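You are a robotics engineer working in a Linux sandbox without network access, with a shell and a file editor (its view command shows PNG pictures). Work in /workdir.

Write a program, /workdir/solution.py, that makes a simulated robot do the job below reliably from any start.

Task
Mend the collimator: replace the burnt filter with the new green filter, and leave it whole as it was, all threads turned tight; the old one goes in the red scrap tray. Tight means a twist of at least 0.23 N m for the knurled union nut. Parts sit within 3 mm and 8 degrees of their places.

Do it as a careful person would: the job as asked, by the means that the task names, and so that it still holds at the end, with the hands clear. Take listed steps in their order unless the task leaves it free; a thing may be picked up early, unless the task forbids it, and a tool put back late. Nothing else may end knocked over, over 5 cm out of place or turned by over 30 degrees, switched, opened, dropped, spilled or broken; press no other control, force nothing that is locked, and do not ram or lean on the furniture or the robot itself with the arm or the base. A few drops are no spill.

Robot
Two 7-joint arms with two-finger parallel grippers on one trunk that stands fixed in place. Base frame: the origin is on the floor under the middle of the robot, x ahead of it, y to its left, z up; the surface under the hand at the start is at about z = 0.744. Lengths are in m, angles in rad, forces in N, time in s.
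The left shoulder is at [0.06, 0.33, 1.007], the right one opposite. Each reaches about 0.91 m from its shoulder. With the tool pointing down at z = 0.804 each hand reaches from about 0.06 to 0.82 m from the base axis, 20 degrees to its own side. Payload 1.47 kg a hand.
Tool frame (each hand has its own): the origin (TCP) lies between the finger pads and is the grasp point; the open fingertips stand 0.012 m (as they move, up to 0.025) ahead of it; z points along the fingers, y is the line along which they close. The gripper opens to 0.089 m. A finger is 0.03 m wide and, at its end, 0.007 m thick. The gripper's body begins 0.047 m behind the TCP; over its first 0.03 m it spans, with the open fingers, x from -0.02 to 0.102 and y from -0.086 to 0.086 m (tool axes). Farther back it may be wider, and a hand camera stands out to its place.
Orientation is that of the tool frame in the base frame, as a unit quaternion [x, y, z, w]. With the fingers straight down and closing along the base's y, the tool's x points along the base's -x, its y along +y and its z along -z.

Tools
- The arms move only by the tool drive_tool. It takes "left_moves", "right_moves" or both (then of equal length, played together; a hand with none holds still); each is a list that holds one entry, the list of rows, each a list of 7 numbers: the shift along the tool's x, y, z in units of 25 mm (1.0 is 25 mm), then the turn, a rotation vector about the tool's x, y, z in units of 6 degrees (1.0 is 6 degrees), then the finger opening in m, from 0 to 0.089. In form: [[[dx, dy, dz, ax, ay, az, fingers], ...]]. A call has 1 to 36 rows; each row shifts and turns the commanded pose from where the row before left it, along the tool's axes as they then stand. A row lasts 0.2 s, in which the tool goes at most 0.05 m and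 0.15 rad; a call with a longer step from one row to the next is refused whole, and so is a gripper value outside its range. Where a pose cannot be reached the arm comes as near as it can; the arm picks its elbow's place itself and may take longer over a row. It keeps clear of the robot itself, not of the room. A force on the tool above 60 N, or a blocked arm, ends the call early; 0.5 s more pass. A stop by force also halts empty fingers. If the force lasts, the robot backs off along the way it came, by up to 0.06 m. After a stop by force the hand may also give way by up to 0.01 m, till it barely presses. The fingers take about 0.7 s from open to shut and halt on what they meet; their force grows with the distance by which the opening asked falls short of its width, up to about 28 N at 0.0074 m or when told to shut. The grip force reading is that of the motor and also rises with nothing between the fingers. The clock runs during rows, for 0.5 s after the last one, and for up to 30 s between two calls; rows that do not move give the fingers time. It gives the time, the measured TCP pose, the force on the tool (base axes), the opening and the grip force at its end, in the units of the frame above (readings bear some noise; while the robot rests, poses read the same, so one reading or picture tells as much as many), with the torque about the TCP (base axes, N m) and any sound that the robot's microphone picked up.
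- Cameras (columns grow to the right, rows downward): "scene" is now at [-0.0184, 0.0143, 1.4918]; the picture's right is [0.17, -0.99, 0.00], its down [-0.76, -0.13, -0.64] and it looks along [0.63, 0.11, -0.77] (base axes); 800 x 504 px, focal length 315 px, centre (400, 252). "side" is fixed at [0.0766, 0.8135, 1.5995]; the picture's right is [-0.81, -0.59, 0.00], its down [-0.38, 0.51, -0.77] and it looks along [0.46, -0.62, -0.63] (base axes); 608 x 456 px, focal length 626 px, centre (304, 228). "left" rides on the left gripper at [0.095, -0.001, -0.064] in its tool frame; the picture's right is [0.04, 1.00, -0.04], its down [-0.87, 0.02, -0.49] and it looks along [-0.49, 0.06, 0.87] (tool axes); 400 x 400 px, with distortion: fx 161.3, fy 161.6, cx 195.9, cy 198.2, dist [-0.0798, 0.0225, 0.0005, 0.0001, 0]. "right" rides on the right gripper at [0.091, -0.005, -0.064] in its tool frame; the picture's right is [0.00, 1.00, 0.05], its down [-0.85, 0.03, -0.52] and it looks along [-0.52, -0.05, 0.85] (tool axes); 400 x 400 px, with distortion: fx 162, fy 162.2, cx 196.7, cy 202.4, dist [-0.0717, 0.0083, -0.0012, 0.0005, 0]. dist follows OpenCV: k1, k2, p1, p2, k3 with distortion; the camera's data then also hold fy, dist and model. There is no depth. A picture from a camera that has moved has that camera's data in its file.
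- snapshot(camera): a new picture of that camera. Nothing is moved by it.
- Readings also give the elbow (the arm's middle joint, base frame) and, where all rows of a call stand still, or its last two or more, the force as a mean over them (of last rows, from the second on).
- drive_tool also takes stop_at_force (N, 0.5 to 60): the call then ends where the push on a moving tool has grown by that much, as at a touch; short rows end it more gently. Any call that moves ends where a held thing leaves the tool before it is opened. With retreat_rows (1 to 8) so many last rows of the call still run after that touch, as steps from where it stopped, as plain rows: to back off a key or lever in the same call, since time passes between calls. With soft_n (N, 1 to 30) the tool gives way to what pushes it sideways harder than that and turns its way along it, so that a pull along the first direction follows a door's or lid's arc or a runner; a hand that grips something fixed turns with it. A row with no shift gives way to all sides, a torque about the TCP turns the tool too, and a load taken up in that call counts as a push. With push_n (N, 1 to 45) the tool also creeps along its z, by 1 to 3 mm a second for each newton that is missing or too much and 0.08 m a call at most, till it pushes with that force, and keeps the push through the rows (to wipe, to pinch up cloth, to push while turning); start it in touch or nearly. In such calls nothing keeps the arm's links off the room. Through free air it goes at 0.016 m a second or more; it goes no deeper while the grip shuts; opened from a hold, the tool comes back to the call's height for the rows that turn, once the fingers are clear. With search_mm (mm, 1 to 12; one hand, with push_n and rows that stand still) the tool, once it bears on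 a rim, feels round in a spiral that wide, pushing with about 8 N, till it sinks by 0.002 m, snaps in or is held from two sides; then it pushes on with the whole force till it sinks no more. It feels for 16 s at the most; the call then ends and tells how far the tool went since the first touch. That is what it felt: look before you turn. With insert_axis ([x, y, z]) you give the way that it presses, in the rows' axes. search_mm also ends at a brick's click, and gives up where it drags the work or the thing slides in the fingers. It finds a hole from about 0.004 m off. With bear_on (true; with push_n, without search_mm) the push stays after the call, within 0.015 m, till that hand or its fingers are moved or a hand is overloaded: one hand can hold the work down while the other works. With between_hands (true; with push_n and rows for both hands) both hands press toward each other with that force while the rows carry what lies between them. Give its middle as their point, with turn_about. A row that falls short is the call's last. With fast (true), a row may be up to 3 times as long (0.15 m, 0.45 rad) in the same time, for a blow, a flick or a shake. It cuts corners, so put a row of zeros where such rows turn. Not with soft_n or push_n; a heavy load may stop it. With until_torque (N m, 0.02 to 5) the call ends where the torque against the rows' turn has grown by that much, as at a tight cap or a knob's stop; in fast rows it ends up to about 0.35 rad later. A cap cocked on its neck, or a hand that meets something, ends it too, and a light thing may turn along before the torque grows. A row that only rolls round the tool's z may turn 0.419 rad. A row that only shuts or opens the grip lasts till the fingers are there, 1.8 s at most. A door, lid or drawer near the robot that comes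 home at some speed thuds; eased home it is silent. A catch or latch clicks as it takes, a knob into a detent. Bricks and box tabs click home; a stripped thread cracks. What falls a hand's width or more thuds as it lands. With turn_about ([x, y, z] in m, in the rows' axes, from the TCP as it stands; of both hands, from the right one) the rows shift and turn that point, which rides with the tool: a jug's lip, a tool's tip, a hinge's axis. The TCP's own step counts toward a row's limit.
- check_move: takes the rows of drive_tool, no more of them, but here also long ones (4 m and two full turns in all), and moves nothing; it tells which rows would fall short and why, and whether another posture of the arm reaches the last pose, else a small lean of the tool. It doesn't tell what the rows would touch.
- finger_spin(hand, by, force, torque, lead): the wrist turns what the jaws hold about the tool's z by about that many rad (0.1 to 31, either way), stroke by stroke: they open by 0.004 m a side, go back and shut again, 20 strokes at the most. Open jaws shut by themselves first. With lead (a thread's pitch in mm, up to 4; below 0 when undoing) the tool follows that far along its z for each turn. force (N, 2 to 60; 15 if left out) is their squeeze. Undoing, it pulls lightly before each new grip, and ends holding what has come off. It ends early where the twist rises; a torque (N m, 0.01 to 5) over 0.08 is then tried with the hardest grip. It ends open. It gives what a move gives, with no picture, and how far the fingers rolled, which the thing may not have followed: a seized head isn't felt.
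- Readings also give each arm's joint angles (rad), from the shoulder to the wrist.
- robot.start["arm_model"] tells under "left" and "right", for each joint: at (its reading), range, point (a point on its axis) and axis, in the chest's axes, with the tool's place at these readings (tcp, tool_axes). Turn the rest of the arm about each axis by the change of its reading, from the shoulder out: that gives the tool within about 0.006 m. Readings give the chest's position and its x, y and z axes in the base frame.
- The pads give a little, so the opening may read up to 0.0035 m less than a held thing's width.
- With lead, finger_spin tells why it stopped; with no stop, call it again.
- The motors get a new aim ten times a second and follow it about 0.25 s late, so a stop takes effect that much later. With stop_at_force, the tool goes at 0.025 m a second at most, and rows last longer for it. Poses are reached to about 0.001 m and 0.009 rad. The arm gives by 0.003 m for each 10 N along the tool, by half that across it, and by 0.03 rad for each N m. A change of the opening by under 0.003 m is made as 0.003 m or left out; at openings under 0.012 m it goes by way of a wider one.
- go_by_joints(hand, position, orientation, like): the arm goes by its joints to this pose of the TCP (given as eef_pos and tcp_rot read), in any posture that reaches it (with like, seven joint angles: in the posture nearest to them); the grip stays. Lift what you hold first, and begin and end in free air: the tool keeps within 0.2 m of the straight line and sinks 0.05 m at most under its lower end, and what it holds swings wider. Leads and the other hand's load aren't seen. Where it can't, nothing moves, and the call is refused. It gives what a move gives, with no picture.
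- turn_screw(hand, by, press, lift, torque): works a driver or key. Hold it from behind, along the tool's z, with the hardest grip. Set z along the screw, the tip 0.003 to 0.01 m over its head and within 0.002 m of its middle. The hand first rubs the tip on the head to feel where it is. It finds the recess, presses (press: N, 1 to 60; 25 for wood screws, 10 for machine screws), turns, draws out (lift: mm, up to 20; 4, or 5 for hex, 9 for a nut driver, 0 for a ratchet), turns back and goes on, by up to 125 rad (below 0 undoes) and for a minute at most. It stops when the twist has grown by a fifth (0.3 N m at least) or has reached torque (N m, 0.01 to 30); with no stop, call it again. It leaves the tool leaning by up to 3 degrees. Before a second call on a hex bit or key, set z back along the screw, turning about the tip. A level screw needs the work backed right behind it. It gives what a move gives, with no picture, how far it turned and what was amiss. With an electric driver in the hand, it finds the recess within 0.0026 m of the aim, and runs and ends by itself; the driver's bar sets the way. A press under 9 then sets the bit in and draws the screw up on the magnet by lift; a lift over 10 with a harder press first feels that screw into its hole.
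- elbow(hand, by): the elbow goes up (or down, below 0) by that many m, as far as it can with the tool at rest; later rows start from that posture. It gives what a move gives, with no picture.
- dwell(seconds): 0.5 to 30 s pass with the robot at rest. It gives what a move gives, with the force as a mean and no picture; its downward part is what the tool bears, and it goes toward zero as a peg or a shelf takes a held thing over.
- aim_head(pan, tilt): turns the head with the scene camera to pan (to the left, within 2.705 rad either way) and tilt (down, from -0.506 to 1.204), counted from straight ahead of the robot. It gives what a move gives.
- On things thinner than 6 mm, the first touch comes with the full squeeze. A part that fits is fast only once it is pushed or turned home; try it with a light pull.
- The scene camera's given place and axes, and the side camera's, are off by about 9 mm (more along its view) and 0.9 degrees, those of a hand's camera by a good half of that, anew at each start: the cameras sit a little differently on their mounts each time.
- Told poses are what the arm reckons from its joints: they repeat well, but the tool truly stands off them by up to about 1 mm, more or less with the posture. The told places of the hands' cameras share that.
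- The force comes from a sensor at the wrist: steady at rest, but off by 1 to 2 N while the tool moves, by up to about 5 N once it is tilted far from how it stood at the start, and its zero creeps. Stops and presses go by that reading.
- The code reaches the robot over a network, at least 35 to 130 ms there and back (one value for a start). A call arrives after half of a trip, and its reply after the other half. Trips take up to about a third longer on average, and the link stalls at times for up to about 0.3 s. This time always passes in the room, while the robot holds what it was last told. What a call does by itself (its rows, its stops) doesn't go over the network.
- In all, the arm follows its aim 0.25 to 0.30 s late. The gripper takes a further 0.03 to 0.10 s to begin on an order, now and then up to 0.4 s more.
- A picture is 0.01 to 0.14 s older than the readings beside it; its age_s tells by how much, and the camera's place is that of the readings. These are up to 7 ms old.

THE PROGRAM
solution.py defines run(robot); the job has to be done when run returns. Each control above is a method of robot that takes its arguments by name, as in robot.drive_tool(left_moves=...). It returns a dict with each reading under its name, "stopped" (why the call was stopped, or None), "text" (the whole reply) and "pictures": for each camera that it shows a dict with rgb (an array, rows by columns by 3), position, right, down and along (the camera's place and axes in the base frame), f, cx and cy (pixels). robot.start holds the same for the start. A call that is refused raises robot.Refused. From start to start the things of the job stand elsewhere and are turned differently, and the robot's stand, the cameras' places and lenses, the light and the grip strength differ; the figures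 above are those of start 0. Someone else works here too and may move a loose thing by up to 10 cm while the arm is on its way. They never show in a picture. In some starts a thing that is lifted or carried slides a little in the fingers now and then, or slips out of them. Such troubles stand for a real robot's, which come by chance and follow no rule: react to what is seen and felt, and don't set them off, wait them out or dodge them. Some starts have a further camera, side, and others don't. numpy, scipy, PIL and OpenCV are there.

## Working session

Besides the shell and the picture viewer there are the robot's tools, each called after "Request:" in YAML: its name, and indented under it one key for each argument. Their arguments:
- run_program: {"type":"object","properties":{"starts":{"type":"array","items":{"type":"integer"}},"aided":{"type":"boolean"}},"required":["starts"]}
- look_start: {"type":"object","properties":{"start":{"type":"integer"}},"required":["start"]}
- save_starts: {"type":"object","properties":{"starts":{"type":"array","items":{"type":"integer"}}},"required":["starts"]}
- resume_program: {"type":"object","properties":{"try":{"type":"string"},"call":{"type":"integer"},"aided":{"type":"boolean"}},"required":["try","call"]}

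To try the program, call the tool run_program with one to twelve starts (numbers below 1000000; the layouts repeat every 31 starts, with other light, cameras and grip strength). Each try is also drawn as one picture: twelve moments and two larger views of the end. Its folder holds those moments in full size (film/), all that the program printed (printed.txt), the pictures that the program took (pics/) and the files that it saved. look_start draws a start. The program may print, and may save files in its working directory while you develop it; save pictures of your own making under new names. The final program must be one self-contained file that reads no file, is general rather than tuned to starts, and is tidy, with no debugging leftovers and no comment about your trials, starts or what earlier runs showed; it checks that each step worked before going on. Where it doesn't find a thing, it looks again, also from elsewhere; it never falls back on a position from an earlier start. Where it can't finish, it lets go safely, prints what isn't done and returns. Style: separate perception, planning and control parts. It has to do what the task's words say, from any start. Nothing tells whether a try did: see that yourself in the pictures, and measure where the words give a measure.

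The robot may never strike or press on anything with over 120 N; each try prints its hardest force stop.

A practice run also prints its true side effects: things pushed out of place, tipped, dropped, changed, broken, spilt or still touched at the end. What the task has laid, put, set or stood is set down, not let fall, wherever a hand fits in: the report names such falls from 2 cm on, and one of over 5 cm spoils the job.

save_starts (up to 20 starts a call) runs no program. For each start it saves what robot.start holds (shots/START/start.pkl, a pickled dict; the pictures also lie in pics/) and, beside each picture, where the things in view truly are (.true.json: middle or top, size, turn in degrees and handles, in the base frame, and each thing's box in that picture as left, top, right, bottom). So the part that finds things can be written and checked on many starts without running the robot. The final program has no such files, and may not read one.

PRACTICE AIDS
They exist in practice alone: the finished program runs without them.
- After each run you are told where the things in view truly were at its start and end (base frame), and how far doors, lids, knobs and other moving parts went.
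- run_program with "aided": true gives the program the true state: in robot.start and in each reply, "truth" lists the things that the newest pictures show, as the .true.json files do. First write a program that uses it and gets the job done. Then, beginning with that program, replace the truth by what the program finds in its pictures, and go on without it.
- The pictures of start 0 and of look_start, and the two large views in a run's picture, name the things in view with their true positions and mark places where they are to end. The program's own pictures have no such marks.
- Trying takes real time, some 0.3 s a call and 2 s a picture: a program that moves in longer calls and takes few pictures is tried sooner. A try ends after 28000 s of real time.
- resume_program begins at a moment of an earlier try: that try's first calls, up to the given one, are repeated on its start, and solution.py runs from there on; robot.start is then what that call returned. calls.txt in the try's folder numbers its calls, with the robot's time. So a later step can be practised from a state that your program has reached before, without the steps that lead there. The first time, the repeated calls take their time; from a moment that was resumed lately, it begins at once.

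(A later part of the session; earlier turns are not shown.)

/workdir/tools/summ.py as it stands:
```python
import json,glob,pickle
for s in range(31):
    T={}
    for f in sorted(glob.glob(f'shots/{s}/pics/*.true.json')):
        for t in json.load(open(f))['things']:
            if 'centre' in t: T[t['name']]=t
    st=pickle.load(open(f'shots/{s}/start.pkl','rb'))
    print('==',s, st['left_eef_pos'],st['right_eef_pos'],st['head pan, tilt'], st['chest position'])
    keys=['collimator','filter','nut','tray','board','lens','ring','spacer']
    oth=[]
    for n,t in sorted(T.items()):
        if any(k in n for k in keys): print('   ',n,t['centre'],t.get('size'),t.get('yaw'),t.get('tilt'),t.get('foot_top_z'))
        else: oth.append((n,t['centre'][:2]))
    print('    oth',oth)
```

View /workdir/tmp/a.png

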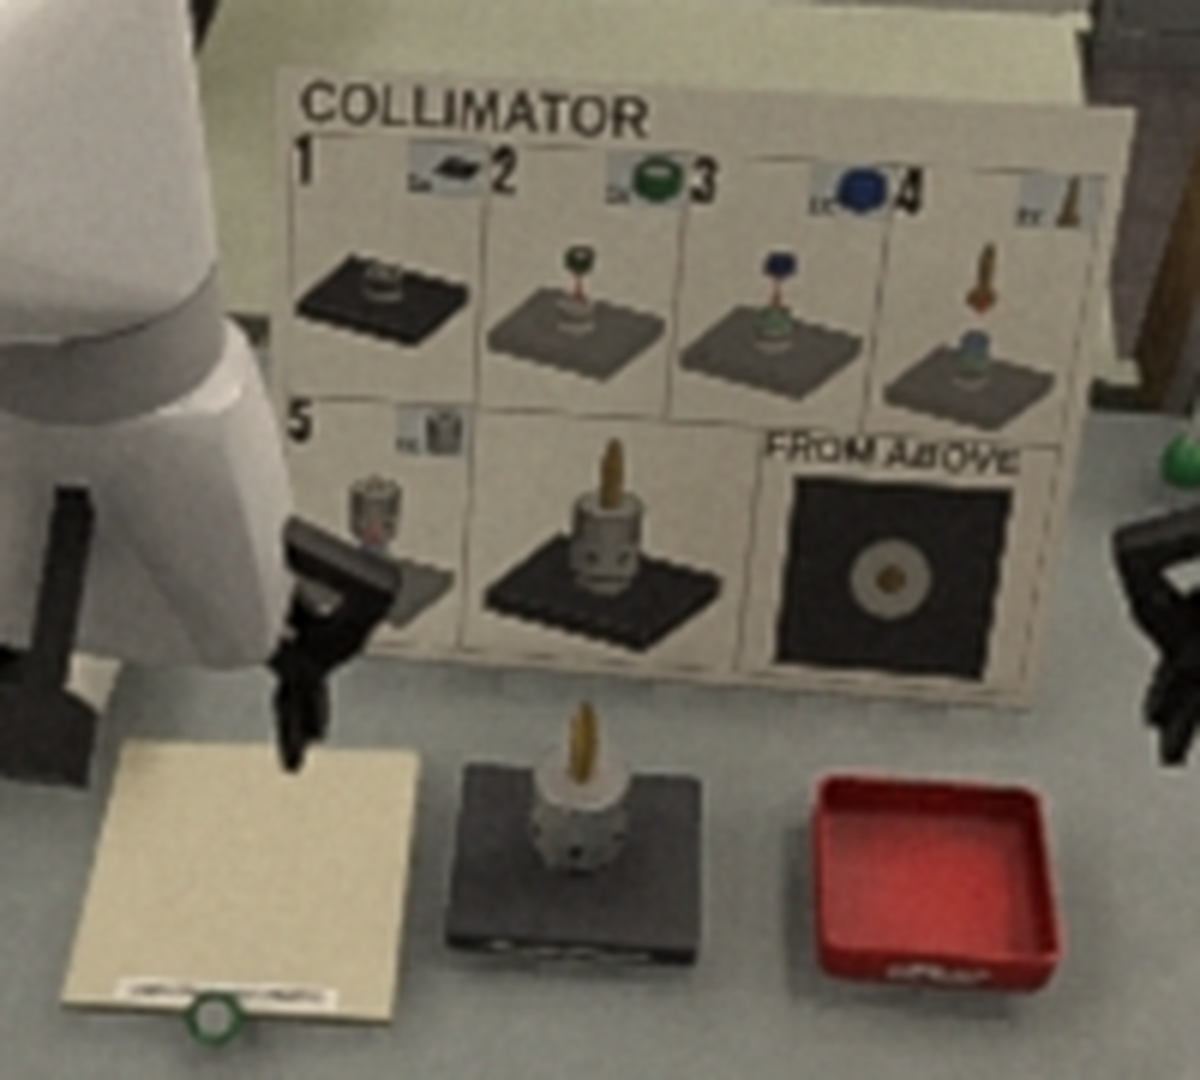

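View /workdir/tmp/b.png

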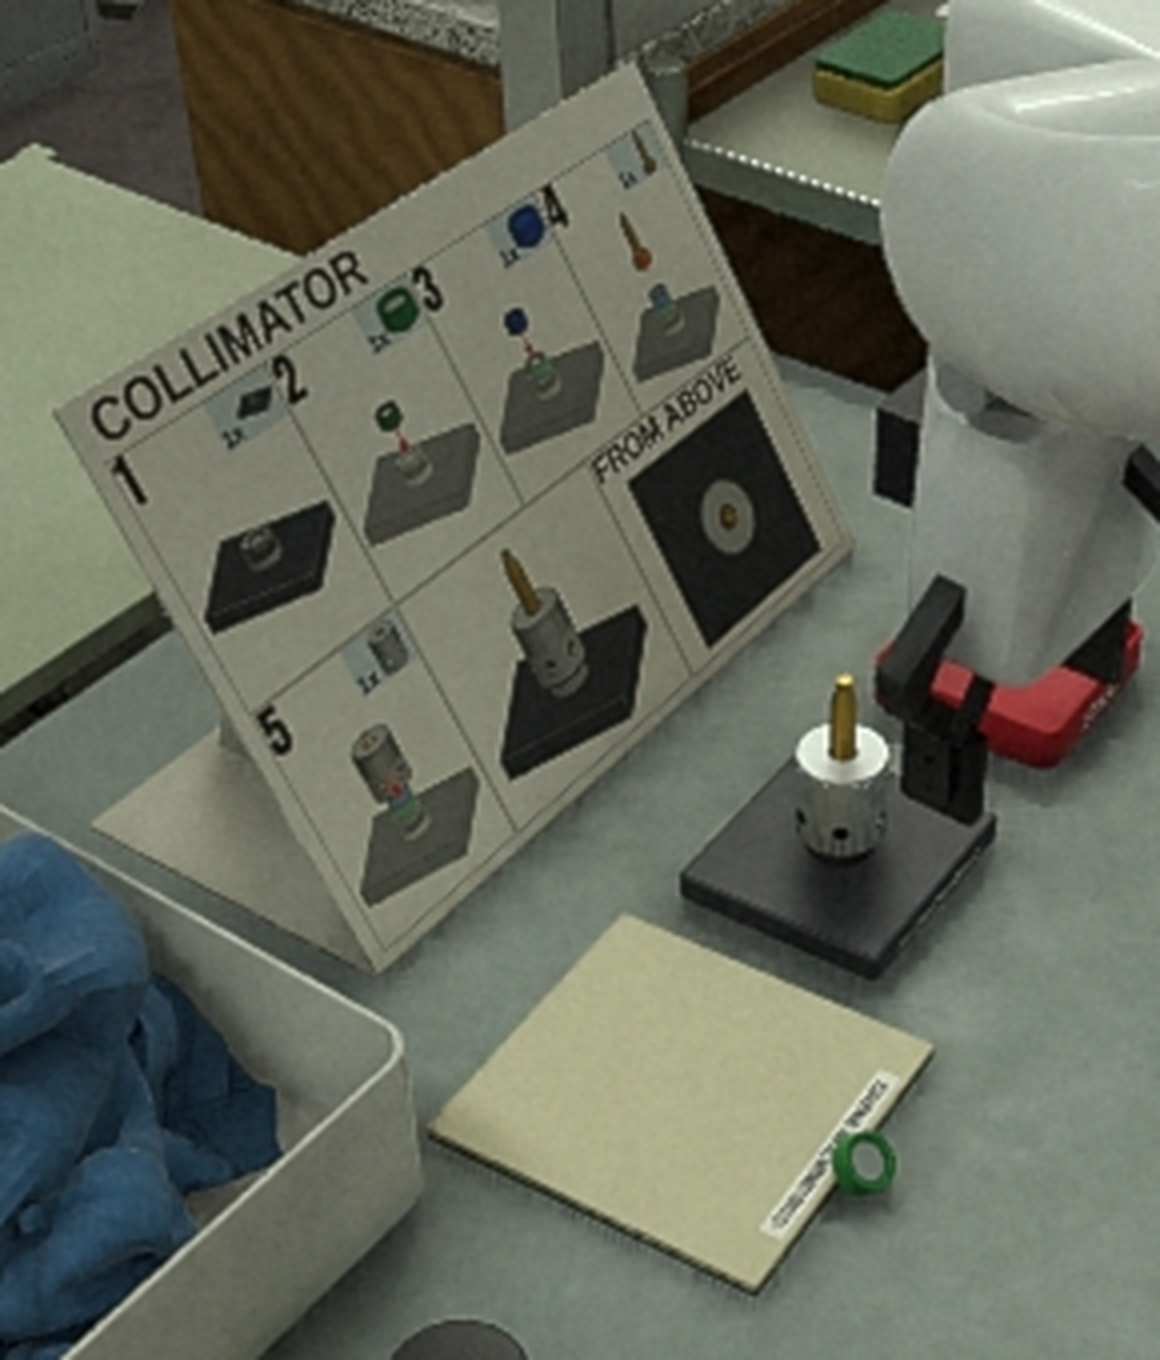

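```bash
cd /workdir; python3 tools/summ.py | tail -n +129 | cut -c1-200
cat > tools/mont.py <<'E'
import json,pickle,numpy as np
from PIL import Image, ImageDraw
def proj(c,p):
    d=np.array(p)-c['position']; z=d@c['along']
    return c['cx']+c['f']*(d@c['right'])/z, c['cy']+c['f']*(d@c['down'])/z
for name,rng in (('a',range(0,12)),('b',range(12,24)),('c',range(24,31))):
    M=Image.new('RGB',(4*480,3*480))
    for i,s in enumerate(rng):
        st=pickle.load(open(f'shots/{s}/start.pkl','rb'))
        T={t['name']:t for f in ('scene','side','left','right') for t in json.load(open(f'shots/{s}/pics/000_{f}.true.json'))['things']}
        c=st['pictures']['side']
        u,v=proj(c,T['collimator service stand']['centre'])
        im=Image.fromarray(c['rgb']).crop((int(u-160),int(v-190),int(u+160),int(v+130))).resize((480,480),Image.LANCZOS)
        ImageDraw.Draw(im).text((3,3),str(s),fill=(255,255,0))
        M.paste(im,(i%4*480,i//4*480))
    M.save(f'tmp/{name}.png')
E
python3 tools/mont.py
```

```text
    oth [('crystallising dish', [0.439, -0.139])]
== 16 [0.3988, 0.2346, 1.0395] [0.3744, -0.1134, 1.0817] [-0.101, 0.703] [-0.0, 0.0, 1.0071]
    brass collimator tube [0.63, 0.076, 0.819] [0.026, 0.025, 0.059] -87.0 0 [0.79, 0.849]
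    collimator service stand [0.63, 0.076, 0.75] [0.118, 0.109, 0.038] -87.0 0 [0.731, 0.769]
    green filter [0.577, 0.164, 0.74] [0.026, 0.026, 0.015] -72.0 16 [0.729, 0.751]
    knurled union nut [0.63, 0.076, 0.784] [0.043, 0.043, 0.045] -87.0 0 [0.761, 0.806]
    red scrap tray [0.641, -0.067, 0.745] [0.109, 0.109, 0.029] -80.0 0 [0.731, 0.759]
    service board [0.635, 0.255, 0.735] [0.149, 0.165, 0.008] -84.0 0 [0.731, 0.739]
    oth [('crystallising dish', [0.488, 0.042]), ('lab beaker', [0.416, 0.413])]
== 17 [0.4005, 0.2327, 1.0619] [0.4505, -0.1066, 1.0369] [0.051, 0.791] [-0.0001, -0.0, 1.0071]
    brass collimator tube [0.701, 0.075, 0.826] [0.024, 0.023, 0.056] -62.0 0 [0.798, 0.853]
    collimator service stand [0.701, 0.075, 0.761] [0.111, 0.102, 0.036] -62.0 0 [0.743, 0.779]
    green filter [0.718, 0.195, 0.757] [0.024, 0.024, 0.014] -22.0 0 [0.75, 0.764]
    knurled union nut [0.701, 0.075, 0.792] [0.041, 0.041, 0.042] -62.0 0 [0.771, 0.813]
    red scrap tray [0.719, -0.102, 0.756] [0.11, 0.11, 0.027] -84.0 0 [0.742, 0.769]
    service board [0.678, 0.252, 0.746] [0.162, 0.166, 0.008] -87.0 0 [0.743, 0.75]
    oth [('crystallising dish', [0.54, 0.038]), ('long-stemmed green ball', [0.545, -0.069])]
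== 18 [0.4607, 0.2698, 1.0056] [0.4493, -0.1111, 1.0179] [-0.089, 0.867] [-0.0001, -0.0, 1.0069]
    brass collimator tube [0.709, 0.058, 0.821] [0.025, 0.024, 0.058] -59.0 0 [0.792, 0.85]
    collimator service stand [0.709, 0.058, 0.753] [0.116, 0.106, 0.038] -59.0 0 [0.734, 0.772]
    green filter [0.555, 0.195, 0.75] [0.025, 0.025, 0.014] -176.0 0 [0.743, 0.757]
    knurled union nut [0.709, 0.058, 0.786] [0.043, 0.043, 0.044] -59.0 0 [0.764, 0.808]
    red scrap tray [0.643, -0.163, 0.748] [0.107, 0.107, 0.028] -128.0 0 [0.734, 0.762]
    service board [0.63, 0.223, 0.738] [0.144, 0.164, 0.009] -86.0 0 [0.734, 0.743]
    oth [('crystallising dish', [0.525, 0.028])]
== 19 [0.3921, 0.2462, 1.046] [0.4467, -0.1215, 1.0587] [-0.014, 0.838] [0.0001, 0.0001, 1.0071]
    brass collimator tube [0.724, 0.068, 0.822] [0.025, 0.025, 0.058] -92.0 0 [0.793, 0.851]
    collimator service stand [0.724, 0.068, 0.754] [0.117, 0.107, 0.038] -92.0 0 [0.734, 0.773]
    green filter [0.521, 0.166, 0.75] [0.025, 0.025, 0.015] -109.0 0 [0.742, 0.757]
    knurled union nut [0.724, 0.068, 0.787] [0.043, 0.043, 0.044] -92.0 0 [0.765, 0.809]
    red scrap tray [0.584, -0.126, 0.748] [0.118, 0.118, 0.026] -74.0 0 [0.734, 0.761]
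    service board [0.569, 0.229, 0.738] [0.146, 0.168, 0.008] -83.0 0 [0.734, 0.742]
    oth [('crystallising dish', [0.474, 0.036]), ('reagent jar', [0.436, -0.363])]
== 20 [0.3907, 0.0271, 1.0608] [0.3814, -0.2626, 1.0746] [-0.171, 0.852] [-0.0, -0.0001, 1.0069]
    brass collimator tube [0.608, -0.139, 0.846] [0.028, 0.027, 0.064] -75.0 0 [0.814, 0.878]
    collimator service stand [0.608, -0.139, 0.771] [0.129, 0.118, 0.042] -75.0 0 [0.75, 0.792]
    green filter [0.536, 0.0, 0.766] [0.028, 0.028, 0.016] 59.0 0 [0.758, 0.774]
    knurled union nut [0.608, -0.139, 0.807] [0.047, 0.047, 0.049] -75.0 0 [0.783, 0.832]
    red scrap tray [0.588, -0.33, 0.765] [0.119, 0.119, 0.03] -93.0 0 [0.75, 0.779]
    service board [0.551, 0.043, 0.754] [0.147, 0.179, 0.009] -60.0 0 [0.75, 0.758]
    oth [('crystallising dish', [0.442, -0.19])]
== 21 [0.4074, 0.2193, 1.0958] [0.4691, -0.1981, 1.0516] [-0.031, 0.792] [-0.0001, -0.0, 1.007]
    brass collimator tube [0.696, 0.039, 0.841] [0.028, 0.027, 0.064] -70.0 0 [0.809, 0.873]
    collimator service stand [0.696, 0.039, 0.767] [0.127, 0.116, 0.041] -70.0 0 [0.746, 0.787]
    green filter [0.682, 0.137, 0.762] [0.028, 0.028, 0.016] -48.0 0 [0.754, 0.77]
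    knurled union nut [0.696, 0.039, 0.803] [0.047, 0.047, 0.048] -70.0 0 [0.779, 0.827]
    red scrap tray [0.678, -0.143, 0.761] [0.114, 0.114, 0.03] -105.0 0 [0.746, 0.776]
    service board [0.652, 0.201, 0.75] [0.153, 0.16, 0.008] -74.0 0 [0.746, 0.754]
    oth [('crystallising dish', [0.493, -0.044]), ('lint-free cloth', [0.732, -0.487])]
== 22 [0.439, 0.144, 1.0572] [0.3694, -0.1312, 1.0886] [0.136, 0.962] [0.0001, -0.0, 1.0072]
    brass collimator tube [0.563, -0.006, 0.815] [0.024, 0.024, 0.056] -91.0 0 [0.787, 0.843]
    collimator leaflet [0.807, 0.031, 0.865] [0.42, 0.193, 0.265] -99.0 0 [0.732, 0.997]
    collimator service stand [0.563, -0.006, 0.75] [0.111, 0.102, 0.036] -91.0 0 [0.732, 0.768]
    green filter [0.492, 0.232, 0.739] [0.024, 0.024, 0.014] 68.0 0 [0.732, 0.746]
    knurled union nut [0.563, -0.006, 0.783] [0.041, 0.041, 0.042] -176.0 0 [0.762, 0.804]
    red scrap tray [0.545, -0.16, 0.746] [0.117, 0.117, 0.028] -103.0 0 [0.732, 0.76]
    service board [0.606, 0.164, 0.736] [0.16, 0.158, 0.008] -87.0 0 [0.732, 0.74]
    oth [('conical flask', [0.428, 0.388]), ('crystallising dish', [0.454, 0.019]), ('long-stemmed green ball', [0.587, 0.377])]
== 23 [0.4532, 0.0919, 1.0271] [0.393, -0.2438, 1.0544] [-0.218, 0.803] [0.0002, 0.0001, 1.0071]
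    brass collimator tube [0.7, -0.166, 0.838] [0.028, 0.027, 0.065] -75.0 0 [0.805, 0.87]
    collimator service stand [0.7, -0.166, 0.762] [0.13, 0.119, 0.042] -75.0 0 [0.741, 0.783]
    green filter [0.616, 0.055, 0.757] [0.028, 0.028, 0.016] 81.0 0 [0.749, 0.765]
    knurled union nut [0.7, -0.166, 0.799] [0.048, 0.048, 0.049] -75.0 0 [0.774, 0.823]
    red scrap tray [0.647, -0.326, 0.755] [0.103, 0.103, 0.029] -110.0 0 [0.741, 0.769]
    service board [0.641, 0.024, 0.745] [0.159, 0.172, 0.008] -96.0 0 [0.741, 0.749]
    oth [('crystallising dish', [0.445, -0.203]), ('lab beaker', [0.518, 0.307]), ('reagent jar', [0.653, 0.287]), ('wash bottle', [0.451, -0.44])]
== 24 [0.3769, 0.1071, 1.0657] [0.4296, -0.172, 1.0615] [-0.056, 0.853] [-0.0001, -0.0001, 1.0071]
    brass collimator tube [0.622, -0.045, 0.832] [0.026, 0.025, 0.059] -135.0 0 [0.803, 0.862]
    collimator service stand [0.622, -0.045, 0.763] [0.119, 0.109, 0.039] -135.0 0 [0.743, 0.782]
    green filter [0.641, 0.133, 0.758] [0.026, 0.026, 0.015] 96.0 0 [0.751, 0.766]
    knurled union nut [0.622, -0.045, 0.797] [0.044, 0.044, 0.045] -135.0 0 [0.774, 0.819]
    red scrap tray [0.589, -0.22, 0.758] [0.118, 0.118, 0.03] -65.0 0 [0.743, 0.773]
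    service board [0.631, 0.145, 0.747] [0.159, 0.16, 0.007] -98.0 0 [0.743, 0.751]
    oth [('alumina grit tub', [0.382, -0.477]), ('conical flask', [0.55, 0.412]), ('crystallising dish', [0.396, -0.068])]
== 25 [0.3893, 0.2504, 1.0802] [0.3749, -0.1147, 1.0789] [0.162, 0.881] [0.0001, -0.0001, 1.0072]
    brass collimator tube [0.68, 0.077, 0.829] [0.028, 0.027, 0.064] -67.0 0 [0.797, 0.861]
    collimator service stand [0.68, 0.077, 0.753] [0.128, 0.118, 0.042] -67.0 0 [0.733, 0.774]
    green filter [0.588, 0.209, 0.748] [0.028, 0.028, 0.016] -135.0 0 [0.74, 0.756]
    knurled union nut [0.68, 0.077, 0.79] [0.047, 0.047, 0.049] -67.0 0 [0.766, 0.814]
    red scrap tray [0.617, -0.107, 0.747] [0.109, 0.109, 0.03] -99.0 0 [0.732, 0.762]
    service board [0.566, 0.248, 0.736] [0.15, 0.161, 0.008] -84.0 0 [0.732, 0.74]
    oth [('conical flask', [0.462, 0.448]), ('crystallising dish', [0.507, 0.038]), ('long-stemmed green ball', [0.502, -0.33])]
== 26 [0.4189, 0.197, 1.0881] [0.5174, -0.2519, 1.0105] [-0.138, 0.874] [-0.0001, -0.0001, 1.0068]
    brass collimator tube [0.628, 0.042, 0.823] [0.026, 0.025, 0.059] -114.0 0 [0.794, 0.853]
    collimator service stand [0.628, 0.042, 0.754] [0.119, 0.109, 0.039] -114.0 0 [0.734, 0.773]
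    green filter [0.586, 0.143, 0.749] [0.026, 0.026, 0.015] -32.0 0 [0.742, 0.757]
    knurled union nut [0.628, 0.042, 0.788] [0.044, 0.044, 0.045] -114.0 0 [0.765, 0.81]
    red scrap tray [0.633, -0.154, 0.749] [0.111, 0.111, 0.029] -118.0 0 [0.734, 0.764]
    service board [0.609, 0.208, 0.738] [0.142, 0.158, 0.008] -105.0 0 [0.734, 0.742]
    oth [('conical flask', [0.545, 0.461]), ('crystallising dish', [0.517, -0.069]), ('lint-free cloth', [0.683, -0.503])]
== 27 [0.4091, 0.2161, 1.0484] [0.5192, -0.2502, 0.9933] [-0.077, 0.796] [0.0, 0.0002, 1.0069]
    brass collimator tube [0.705, 0.019, 0.823] [0.026, 0.026, 0.061] -65.0 0 [0.792, 0.853]
    collimator service stand [0.705, 0.019, 0.751] [0.122, 0.112, 0.04] -65.0 0 [0.731, 0.771]
    green filter [0.647, 0.168, 0.747] [0.026, 0.026, 0.015] 103.0 0 [0.739, 0.754]
    knurled union nut [0.705, 0.019, 0.786] [0.045, 0.045, 0.046] -65.0 0 [0.763, 0.809]
    red scrap tray [0.664, -0.218, 0.745] [0.108, 0.108, 0.027] -81.0 0 [0.731, 0.758]
    service board [0.607, 0.178, 0.735] [0.158, 0.174, 0.008] -88.0 0 [0.731, 0.739]
    oth [('bench cleaner spray', [0.46, -0.404]), ('crystallising dish', [0.455, -0.109]), ('lab beaker', [0.433, 0.38]), ('lint-free cloth', [0.721, -0.52]), ('long-stemmed green ball', [0.562, -0.06
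== 28 [0.432, 0.2598, 1.0259] [0.5352, -0.2222, 0.9926] [0.068, 0.803] [0.0001, -0.0002, 1.007]
    brass collimator tube [0.683, 0.042, 0.83] [0.026, 0.026, 0.06] -116.0 0 [0.8, 0.86]
    collimator leaflet [0.919, -0.089, 0.872] [0.42, 0.193, 0.265] -85.0 0 [0.739, 1.005]
    collimator service stand [0.683, 0.042, 0.759] [0.121, 0.111, 0.039] -116.0 0 [0.739, 0.779]
    green filter [0.635, 0.214, 0.756] [0.026, 0.026, 0.015] 114.0 0 [0.748, 0.763]
    knurled union nut [0.683, 0.042, 0.794] [0.044, 0.044, 0.046] -116.0 0 [0.771, 0.817]
    red scrap tray [0.681, -0.185, 0.754] [0.108, 0.108, 0.03] -108.0 0 [0.739, 0.77]
    service board [0.7, 0.214, 0.744] [0.155, 0.184, 0.009] -93.0 0 [0.739, 0.748]
    oth [('bench cleaner spray', [0.474, -0.387]), ('crystallising dish', [0.482, 0.019]), ('lint-free cloth', [0.689, -0.507])]
== 29 [0.3596, 0.1556, 1.0995] [0.4158, -0.2033, 1.0811] [0.033, 0.904] [-0.0, -0.0, 1.0072]
    brass collimator tube [0.56, 0.018, 0.836] [0.026, 0.025, 0.059] -99.0 0 [0.806, 0.865]
    collimator service stand [0.56, 0.018, 0.767] [0.118, 0.108, 0.038] -99.0 0 [0.747, 0.786]
    green filter [0.617, 0.159, 0.763] [0.026, 0.026, 0.015] -106.0 0 [0.755, 0.77]
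    knurled union nut [0.56, 0.018, 0.8] [0.043, 0.043, 0.045] -99.0 0 [0.778, 0.823]
    red scrap tray [0.625, -0.19, 0.762] [0.115, 0.115, 0.03] -79.0 0 [0.747, 0.777]
    service board [0.573, 0.192, 0.751] [0.148, 0.163, 0.008] -83.0 0 [0.747, 0.755]
    oth [('crystallising dish', [0.386, -0.028]), ('lint-free cloth', [0.627, -0.509]), ('long-stemmed green ball', [0.474, 0.422]), ('reagent jar', [0.425, -0.372])]
== 30 [0.3664, 0.137, 1.0805] [0.4177, -0.1998, 1.083] [0.124, 0.911] [-0.0001, -0.0, 1.007]
    brass collimator tube [0.592, 0.026, 0.827] [0.026, 0.025, 0.06] -65.0 0 [0.797, 0.858]
    collimator service stand [0.592, 0.026, 0.757] [0.121, 0.111, 0.039] -65.0 0 [0.737, 0.776]
    green filter [0.614, 0.178, 0.753] [0.026, 0.026, 0.015] 52.0 0 [0.746, 0.761]
    knurled union nut [0.592, 0.026, 0.791] [0.044, 0.044, 0.046] -65.0 0 [0.768, 0.814]
    red scrap tray [0.565, -0.144, 0.751] [0.107, 0.107, 0.028] -73.0 0 [0.737, 0.766]
    service board [0.554, 0.183, 0.741] [0.149, 0.164, 0.008] -74.0 0 [0.737, 0.746]
    oth [('crystallising dish', [0.44, -0.066])]
```

View /workdir/tmp/a.png

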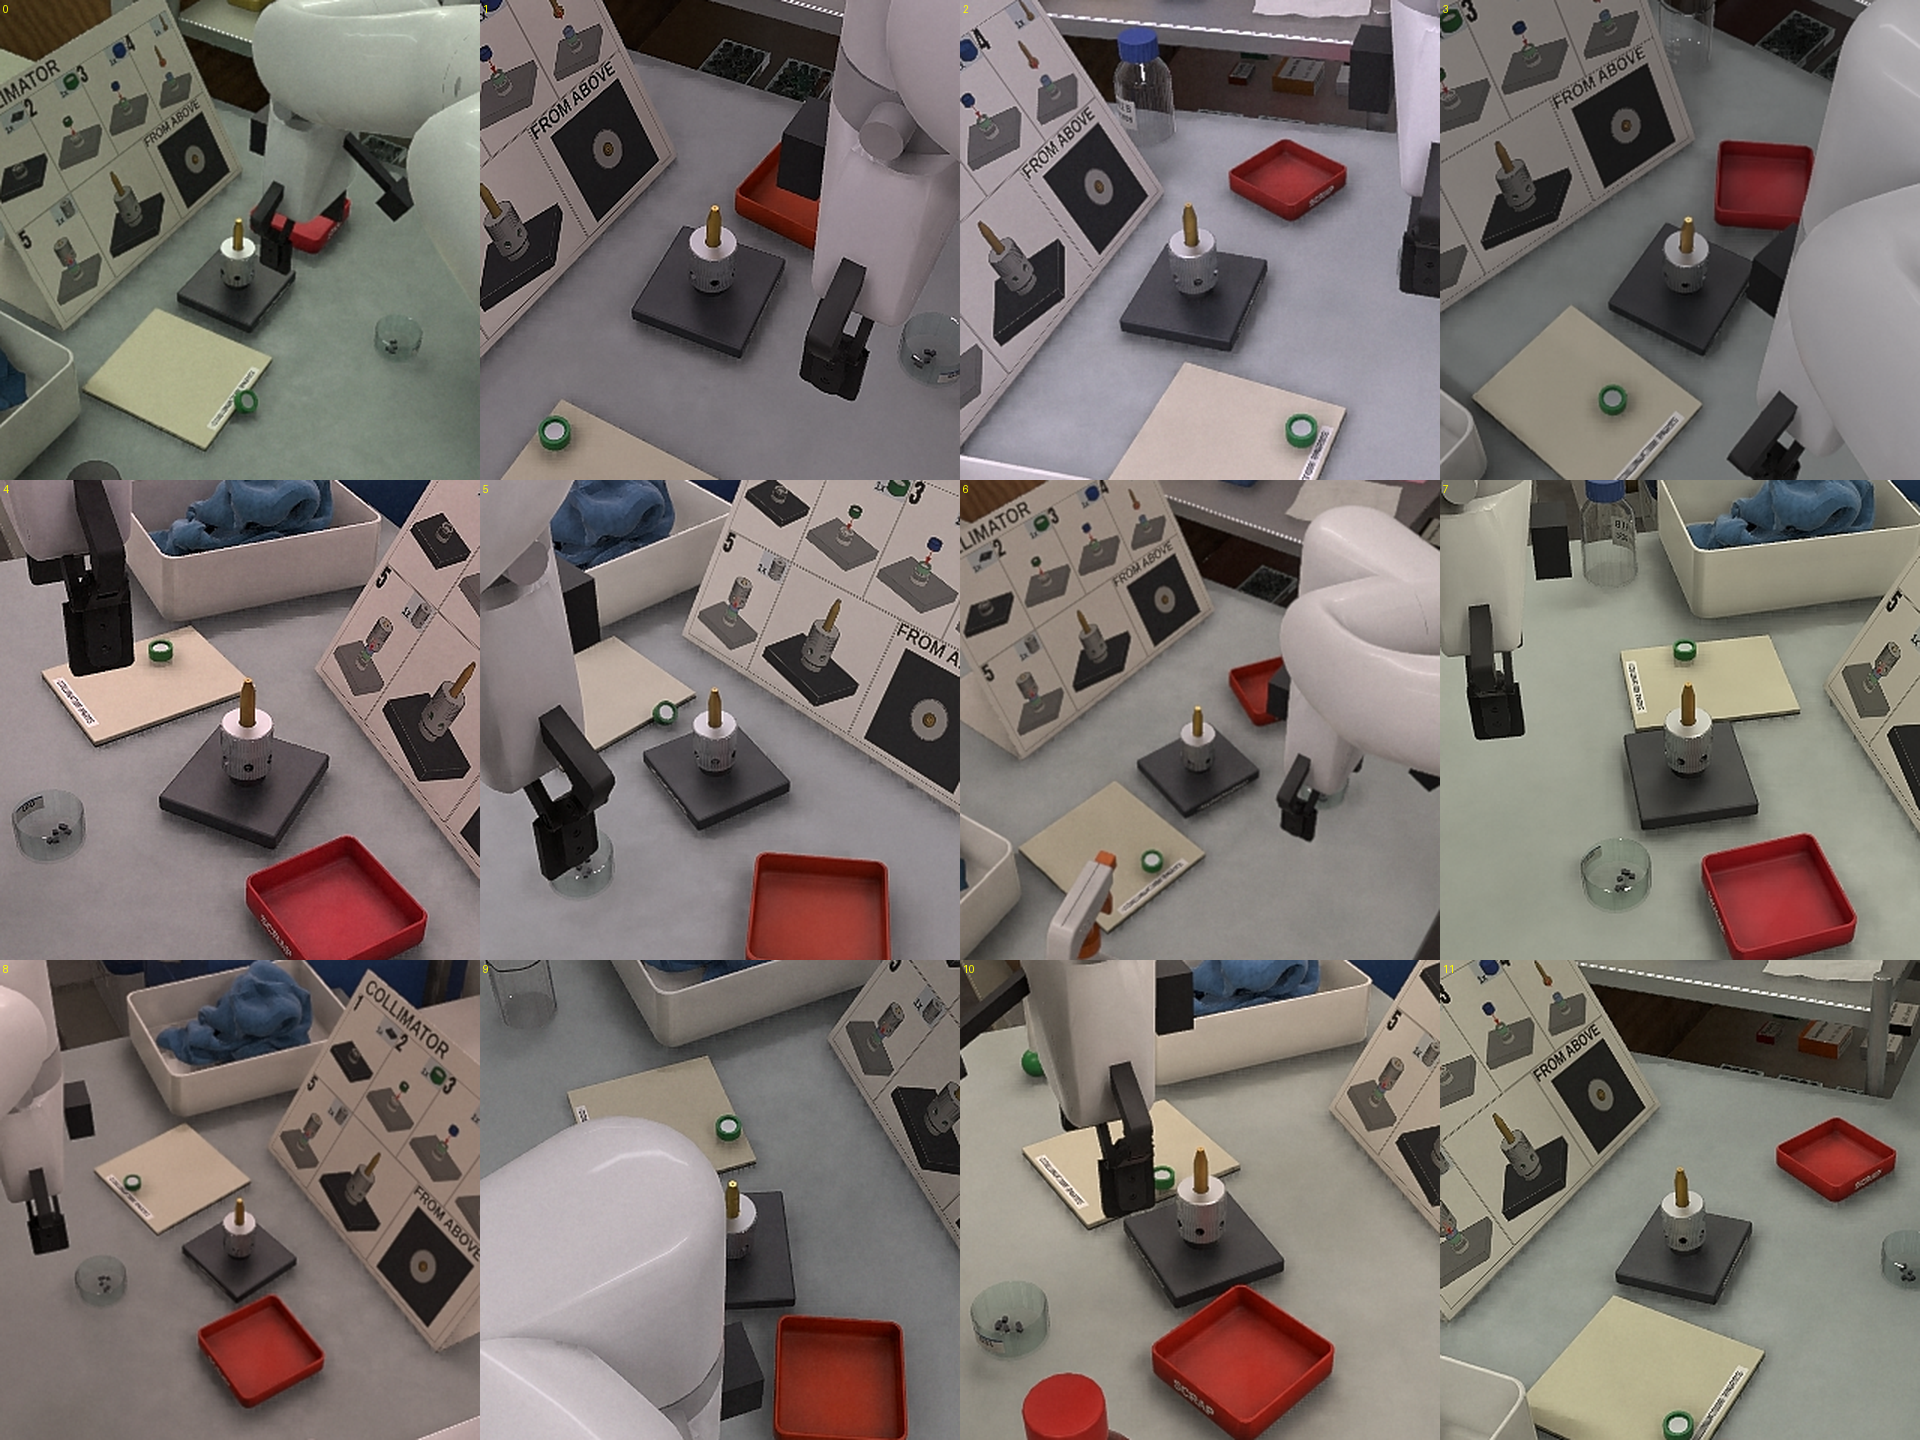

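```bash
cd /workdir; cat > tools/base.py <<'E'
import numpy as np, pickle, json
from scipy.spatial.transform import Rotation as Rot
np.set_printoptions(precision=4, suppress=True, linewidth=200)
DOWN = np.diag([-1., 1., -1.])
def down(yaw): return Rot.from_euler('z', yaw).as_matrix() @ DOWN
class H:
    def __init__(s, robot, side):
        s.r=robot; s.side=side; s.last=robot.start; s.grip=robot.start[side+'_grip_width']; s.grip=min(s.grip,0.089)
    def g(s,k): return np.array(s.last[s.side+'_'+k])
    @property
    def p(s): return s.g('eef_pos')
    @property
    def R(s): return Rot.from_quat(s.g('tcp_rot')).as_matrix()
    def show(s,tag=''):
        R=s.R
        print(tag,'t',s.last['clock'],'p',s.p,'yaw %.1f'%np.degrees(np.arctan2(-R[1,0],-R[0,0])),'z',R[:2,2],'F',s.g('wrist_force'),'T',s.g('wrist_torque'),'w',s.g('grip_width'),'ff',s.g('finger_force'),'q',s.g('joint angles'),'stop',s.last['stopped'])
    def rows(s,p,R,step=0.03,rstep=0.14,n=None):
        p0,R0=s.p,s.R
        rv=Rot.from_matrix(R0.T@R).as_rotvec()
        n=n or max(1,int(np.ceil(max(np.linalg.norm(p-p0)/step,np.linalg.norm(rv)/rstep))))
        out=[]
        for i in range(n):
            Ri=R0@Rot.from_rotvec(rv*i/n).as_matrix()
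            out.append([*(Ri.T@(p-p0)/n/0.025),*(np.degrees(rv)/n/6),s.grip])
        return [[float(x) for x in r] for r in out]
    def drive(s,rows,**kw):
        for i in range(0,len(rows),36):
            s.last=s.r.drive_tool(**{s.side+'_moves':[rows[i:i+36]]},**kw)
            if s.last['stopped']: break
        return s.last
    def move(s,p=None,R=None,grip=None,step=0.03,rstep=0.14,hold=0,**kw):
        if grip is not None: s.grip=grip
        p=s.p if p is None else np.array(p,float); R=s.R if R is None else R
        return s.drive(s.rows(p,R,step,rstep)+[[0,0,0,0,0,0,s.grip]]*hold,**kw)
    def jaws(s,w,n=3,**kw):
        s.grip=w
        return s.drive([[0,0,0,0,0,0,w]]*n,**kw)
    def snap(s,name,cam=None):
        cam=cam or s.side
        r=s.r.snapshot(camera=cam)
        pic=dict(r['pictures'][cam]); pic['tcp']=s.p; pic['R']=s.R; pic['truth']=r.get('truth'); pic['w']=s.g('grip_width')
        pickle.dump(pic,open(name+'.pkl','wb'))
        return r
def truth(r):
    return {t['name']:t for t in r.get('truth',[]) if 'centre' in t}
E
cat > tools/e1.py <<'E'
def run(robot):
    T=truth(robot.start); print(T)
    L=H(robot,'left'); R=H(robot,'right')
    c=np.array(T['knurled union nut']['centre'])
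    r=L.move([c[0],c[1],c[2]+0.13],down(0)); print(r['text']); print(r.keys(), r['pictures'].keys())
    r=L.snap('a0'); print(r['text']); print(r.keys())
    for i,y in enumerate((-90,-45,45,90,0)):
        L.move([c[0],c[1],c[2]+0.10],down(np.radians(y))); L.show(y); L.snap('b%d'%i)
    L.move([c[0],c[1],c[2]+0.06],down(0),step=0.01,stop_at_force=5); L.show(); L.snap('c0')
    r=L.move([c[0],c[1],c[2]+0.01],down(0),step=0.004,stop_at_force=5); L.show(); print(r['text']); L.snap('c1'); L.snap('c1s','side'); L.snap('c1h','scene')
    L.move([c[0],c[1],c[2]+0.16],down(0)); L.show()
    L.move([c[0]+0.12,c[1],c[2]+0.17],down(0)@Rot.from_euler('y',-0.5).as_matrix()); L.show(); L.snap('d0')
    L.move([c[0],c[1],c[2]+0.16],down(0)); L.show()
    for w in (0.06,0.04,0.02,0.0):
        L.jaws(w); L.show(w); L.snap('w%d'%(w*1000)); L.snap('ws%d'%(w*1000),'side')
E
cat tools/base.py tools/e1.py > solution.py
```

```text
(no output)
```

Request:
run_program:
  starts: [7]
  aided: true

```text
start 7: the program ran to its end; ended at 34 s after 34 calls; force stops 0; side effects: none; picture: runs/003_start7/film.png
truly, at the start (base frame, m): collimator service stand middle [0.597, 0.017, 0.769], turned -88.0 degrees; green filter middle [0.623, 0.21, 0.764], turned -78.0 degrees; brass collimator tube middle [0.597, 0.017, 0.84], turned -88.0 degrees; knurled union nut middle [0.597, 0.017, 0.803], turned -88.0 degrees; red scrap tray top [0.646, -0.148, 0.753], turned 97.0 degrees; crystallising dish middle [0.516, -0.103, 0.764], turned -131.0 degrees; reagent jar middle [0.502, -0.296, 0.803], turned -116.0 degrees; red scrap tray middle [0.646, -0.148, 0.763], turned -83.0 degrees; lab bottle middle [0.555, 0.412, 0.82], turned 119.0 degrees; service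 board middle [0.64, 0.166, 0.753], turned -89.0 degrees
truly, at the end (base frame, m): collimator service stand middle [0.597, 0.017, 0.769], turned -88.0 degrees; green filter middle [0.623, 0.21, 0.764], turned -78.0 degrees; brass collimator tube middle [0.597, 0.017, 0.84], turned -88.0 degrees; knurled union nut middle [0.597, 0.017, 0.803], turned -88.0 degrees; red scrap tray top [0.646, -0.148, 0.753], turned 97.0 degrees; crystallising dish middle [0.516, -0.103, 0.764], turned -131.0 degrees; service board middle [0.64, 0.166, 0.753], turned -89.0 degrees; red scrap tray middle [0.646, -0.148, 0.763], turned -83.0 degrees; reagent jar middle [0.502, -0.296, 0.803], turned -116.0 degrees; collimator leaflet middle [0.888, -0.058, 0.882], turned -82.0 degrees; lab bottle middle [0.555, 0.412, 0.82], turned 119.0 degrees
 0.8] T [ 0.   -0.01 -0.01] w 0.0888 ff 0.1 q [-0.281  1.585  1.752  1.429 -1.609  1.749 -1.997] stop stopped in row 13 (left hand): the force on the tool changed by as much as was asked; the commanded pose now lies on the row's line, as far along as the tool got
clock: 21.5
left_eef_pos: [0.5971, 0.0168, 0.8231]
left_tcp_rot: [0.0, 1.0, 0.0, -0.001]
left_wrist_force: [-0.3, 0.0, 0.8]
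left_wrist_torque: [0.0, -0.01, -0.01]
left_grip_width: 0.0888
left_finger_force: 0.1
left_joint angles: [-0.281, 1.585, 1.752, 1.429, -1.609, 1.749, -1.997]
left_elbow: [0.3562, 0.3608, 1.0122]
right_eef_pos: [0.4458, -0.1223, 1.0048]
right_tcp_rot: [-0.001, 1.0, 0.0, 0.0]
right_wrist_force: [0.1, 0.0, -0.2]
right_wrist_torque: [-0.01, 0.02, 0.0]
right_grip_width: 0.0888
right_finger_force: 0.0
right_joint angles: [0.759, -0.129, -0.251, 2.07, -0.035, 1.199, -2.62]
right_elbow: [0.0779, -0.331, 1.304]
left joints allow a turn about the tool's z of: [1.047, -5.061]
chest position: [0.0, 0.0001, 1.007]
chest axes: [[1.0, 0.0, 0.0], [0.0, 1.0, 0.0], [0.0, 0.0, 1.0]]
head pan, tilt: [0.07, 0.862]
stopped in row 13 (left hand): the force on the tool changed by as much as was asked; the commanded pose now lies on the row's line, as far along as the tool got
 t 23.6 p [0.5962 0.0171 0.9632] yaw -0.0 z [0.006 0.   ] F [-0.1  0.3  0.1] T [-0.04 -0.01 -0.01] w 0.0888 ff 0.0 q [-0.187  1.372  1.89   1.241 -1.482  1.932 -2.04 ] stop None
 t 26.0 p [0.7171 0.0178 0.9721] yaw 0.3 z [ 0.4787 -0.0029] F [0.  0.2 0.2] T [-0.05  0.01 -0.03] w 0.0888 ff 0.0 q [-0.229  1.365  1.766  1.295 -1.861  1.569 -2.089] stop None
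 t 27.7 p [0.597  0.0165 0.9633] yaw -0.1 z [0.002 0.008] F [-0.2 -0.3  0. ] T [ 0.05 -0.03 -0.02] w 0.0888 ff 0.1 q [-0.176  1.358  1.874  1.22  -1.471  1.932 -2.051] stop None
0.06 t 29.1 p [0.5969 0.0165 0.9631] yaw -0.1 z [0.002 0.008] F [ 0.1 -0.2  0.1] T [0.03 0.01 0.  ] w 0.06 ff 0.1 q [-0.176  1.358  1.874  1.222 -1.47   1.93  -2.049] stop None
0.04 t 30.6 p [0.5969 0.0165 0.9631] yaw -0.1 z [0.002 0.008] F [ 0.1 -0.2  0.2] T [0.02 0.   0.  ] w 0.04 ff 0.0 q [-0.176  1.358  1.874  1.222 -1.47   1.93  -2.049] stop None
0.02 t 32.2 p [0.5969 0.0165 0.9631] yaw -0.1 z [0.002 0.008] F [ 0.1 -0.2  0. ] T [ 0.02  0.01 -0.01] w 0.02 ff 0.1 q [-0.176  1.358  1.874  1.222 -1.47   1.93  -2.049] stop None
0.0 t 33.7 p [0.5969 0.0165 0.9631] yaw -0.1 z [0.002 0.008] F [ 0.1 -0.1  0.1] T [ 0.01  0.02 -0.02] w 0.0 ff 22.4 q [-0.176  1.358  1.874  1.222 -1.47   1.93  -2.049] stop None
```

```bash
cd /workdir; ls runs/003_start7 runs/003_start7/*/ | head -150 | tr '\n' ' '; head -c 6000 runs/003_start7/printed.txt | tail -c 4300; cat runs/003_start7/calls.txt | cut -c1-150 | head -20
```

```text
runs/003_start7: a0.pkl b0.pkl b1.pkl b2.pkl b3.pkl b4.pkl c0.pkl c1.pkl c1h.pkl c1s.pkl calls.txt d0.pkl film film.png pics printed.txt solution.py w0.pkl w20.pkl w40.pkl w60.pkl ws0.pkl ws20.pkl ws40.pkl ws60.pkl  runs/003_start7/film/: 00_0s.png 01_6s.png 02_6s.png 03_13s.png 04_18s.png 05_18s.png 06_22s.png 07_22s.png 08_28s.png 09_34s.png 10_34s.png 11_34s.png  runs/003_start7/pics/: 000_left.json 000_left.png 000_right.json 000_right.png 000_scene.json 000_scene.png 000_side.json 000_side.png 002_left.json 002_left.png 005_left.json 005_left.png 007_left.json 007_left.png 009_left.json 009_left.png 012_left.json 012_left.png 014_left.json 014_left.png 017_left.json 017_left.png 019_left.json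 019_left.png 020_side.json 020_side.png 021_scene.json 021_scene.png 024_left.json 024_left.png 028_left.json 028_left.png 029_side.json 029_side.png 031_left.json 031_left.png 032_side.json 032_side.png 034_left.json 034_left.png 035_side.json 035_side.png 038_left.json 038_left.png 039_side.json 039_side.png _finger_force: 0.0
left_joint angles: [0.661, 0.56, -0.183, 1.375, 0.101, 1.216, -2.674]
left_elbow: [0.2229, 0.215, 1.2279]
right_eef_pos: [0.4457, -0.1224, 1.0049]
right_tcp_rot: [-0.001, 1.0, 0.0, 0.0]
right_wrist_force: [0.2, 0.0, -0.2]
right_wrist_torque: [0.0, 0.03, -0.01]
right_grip_width: 0.0888
right_finger_force: 0.1
right_joint angles: [0.759, -0.131, -0.251, 2.07, -0.035, 1.199, -2.62]
right_elbow: [0.0779, -0.331, 1.304]
left joints allow a turn about the tool's z of: [0.524, -6.109]
chest position: [0.0, 0.0001, 1.007]
chest axes: [[1.0, -0.0001, 0.0], [0.0001, 1.0, 0.0], [0.0, 0.0, 1.0]]
head pan, tilt: [0.07, 0.862]
dict_keys(['stopped', 'text', 'clock', 'left_eef_pos', 'left_tcp_rot', 'left_wrist_force', 'left_wrist_torque', 'left_grip_width', 'left_finger_force', 'left_joint angles', 'left_elbow', 'right_eef_pos', 'right_tcp_rot', 'right_wrist_force', 'right_wrist_torque', 'right_grip_width', 'right_finger_force', 'right_joint angles', 'right_elbow', "left joints allow a turn about the tool's z of", 'chest position', 'chest axes', 'head pan, tilt', 'truth', 'pictures']) dict_keys([])
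taken
dict_keys(['stopped', 'text', 'taken', 'truth', 'pictures'])
-90 t 6.0 p [0.5963 0.016  0.9129] yaw -59.8 z [ 0.0045 -0.0003] F [ 0.2  0.3 -0.1] T [-0.03  0.04  0.  ] w 0.0888 ff 0.0 q [-0.229  1.463  1.861  1.337 -1.534  1.873 -3.058] stop None
-45 t 7.9 p [0.5973 0.0176 0.9028] yaw -44.9 z [-0.0015 -0.0037] F [0.2 0.  0. ] T [-0.01  0.02  0.  ] w 0.0888 ff 0.0 q [-0.236  1.48   1.854  1.346 -1.541  1.864 -2.798] stop None
45 t 10.9 p [0.5969 0.0168 0.9025] yaw 44.8 z [0. 0.] F [0.  0.2 0. ] T [-0.02  0.   -0.01] w 0.0888 ff 0.1 q [-0.236  1.473  1.845  1.346 -1.536  1.859 -1.232] stop None
90 t 12.8 p [0.5972 0.0173 0.9036] yaw 90.2 z [-0.      0.0028] F [-0.2 -0.1  0.2] T [ 0.02 -0.04  0.  ] w 0.0888 ff 0.0 q [-0.239  1.447  1.815  1.342 -1.504  1.838 -0.442] stop None
0 t 15.9 p [0.5973 0.0171 0.9041] yaw -0.2 z [-0.002  0.   ] F [ 0.1 -0.1  0.1] T [0.01 0.01 0.  ] w 0.0888 ff 0.0 q [-0.234  1.466  1.84   1.339 -1.527  1.855 -2.019] stop None
 t 18.2 p [0.5973 0.0176 0.8628] yaw -0.0 z [-0.002  0.   ] F [0.1 0.  0.2] T [-0.01  0.02  0.  ] w 0.0888 ff 0.1 q [-0.264  1.532  1.803  1.396 -1.571  1.805 -2.004] stop None
 t 21.5 p [0.5971 0.0168 0.8231] yaw -0.0 z [-0.002  0.   ] F [-0.3  0.   0.8] T [ 0.   -0.01 -0.01] w 0.0888 ff 0.1 q [-0.281  1.585  1.752  1.429 -1.609  1.749 -1.997] stop stopped in row 13 (left hand): the force on the tool changed by as much as was asked; the commanded pose now lies on the row's line, as far along as the tool got
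clock: 21.5
left_eef_pos: [0.5971, 0.0168, 0.8231]
left_tcp_rot: [0.0, 1.0, 0.0, -0.001]
left_wrist_force: [-0.3, 0.0, 0.8]
left_wrist_torque: [0.0, -0.01, -0.01]
left_grip_width: 0.0888
left_finger_force: 0.1
left_joint angles: [-0.281, 1.585, 1.752, 1.429, -1.609, 1.749, -1.997]
left_elbow: [0.3562, 0.3608, 1.0122]
right_eef_pos: [0.4458, -0.1223, 1.0048]
right_tcp_rot: [-0.001, 1.0, 0.0, 0.0]
right_wrist_force: [0.1, 0.0, -0.2]
right_wrist_torque: [-0.01, 0.02, 0.0]
right_grip_width: 0.0888
right_finger_force: 0.0
right_joint angles: [0.759, -0.129, -0.251, 2.07, -0.035, 1.199, -2.62]
right_elbow: [0.0779, -0.331, 1.304]
left joints allow a turn about the tool's z of: [1.047, -5.061]
chest position: [0.0, 0.0001, 1.007]
chest axes: [[1.0, 0.0, 0.0], [0.0, 1.0, 0.0], [0.0, 0.0, 1.0]]
head pan, tilt: [0.07, 0.862]
stopped in row 13 (left hand): the force on the tool changed by as much as was asked; the commanded pose now lies on the row's line, as far along as the tool got
 t 23.6 p [0.5962 0.0171 0.9632] yaw -0.0 z [0.006 0.   ] F [-0.1  0.3  0.1] T [-0.04 -0.01 -0.01] w 0.0888 ff 0.0 q [-0.187  1.372  1.89   1.241 -1.482  1.932 -2.04 ] stop None
 t 26.0 p [0.7171 0.0178 0.9721] yaw 0.3 z [ 0.4787 -0.0029] F [0.  0.2 0.2] T [-0.05  0.01 -0.03] w 0.0888 ff 0.0 q [-0.229  1.365  1.766  1.295 -1.861  1.569 -2.089] stop None
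 t 27.7 p [0.597  0.0165 0.9633] yaw -0.1 z [0.002 0.008] F [-0.2 -0.3  0. ] T [ 0.05 -0.03 -0.02] w 0.0888 ff 0.1 q [-0.176  1.358  1.874  1.22  -1.471  1.932 -2.051] stop None
0.06 t 29.1 p [0.5969 0.0165 0.9631] yaw -0.1 z [0.002 0.008] F [ 0.1 -0.2  0.1] T [0.03 0.01 0.  ] w 0.06 ff 0.1 q [-0.176  1.358  1.874  1.222 -1.47   1.93  -2.049] stop None
1 2.6 s drive_tool
2 2.7 s snapshot
3 6.0 s drive_tool
4 6.1 s snapshot
5 7.9 s drive_tool
6 8.0 s snapshot
7 10.9 s drive_tool
8 11.0 s snapshot
9 12.8 s drive_tool
10 12.9 s snapshot
11 15.9 s drive_tool
12 15.9 s snapshot
13 18.2 s drive_tool
14 18.3 s snapshot
15 21.5 s drive_tool
16 21.6 s snapshot
17 21.6 s snapshot
18 21.7 s snapshot
19 23.6 s drive_tool
20 26.0 s drive_tool
```

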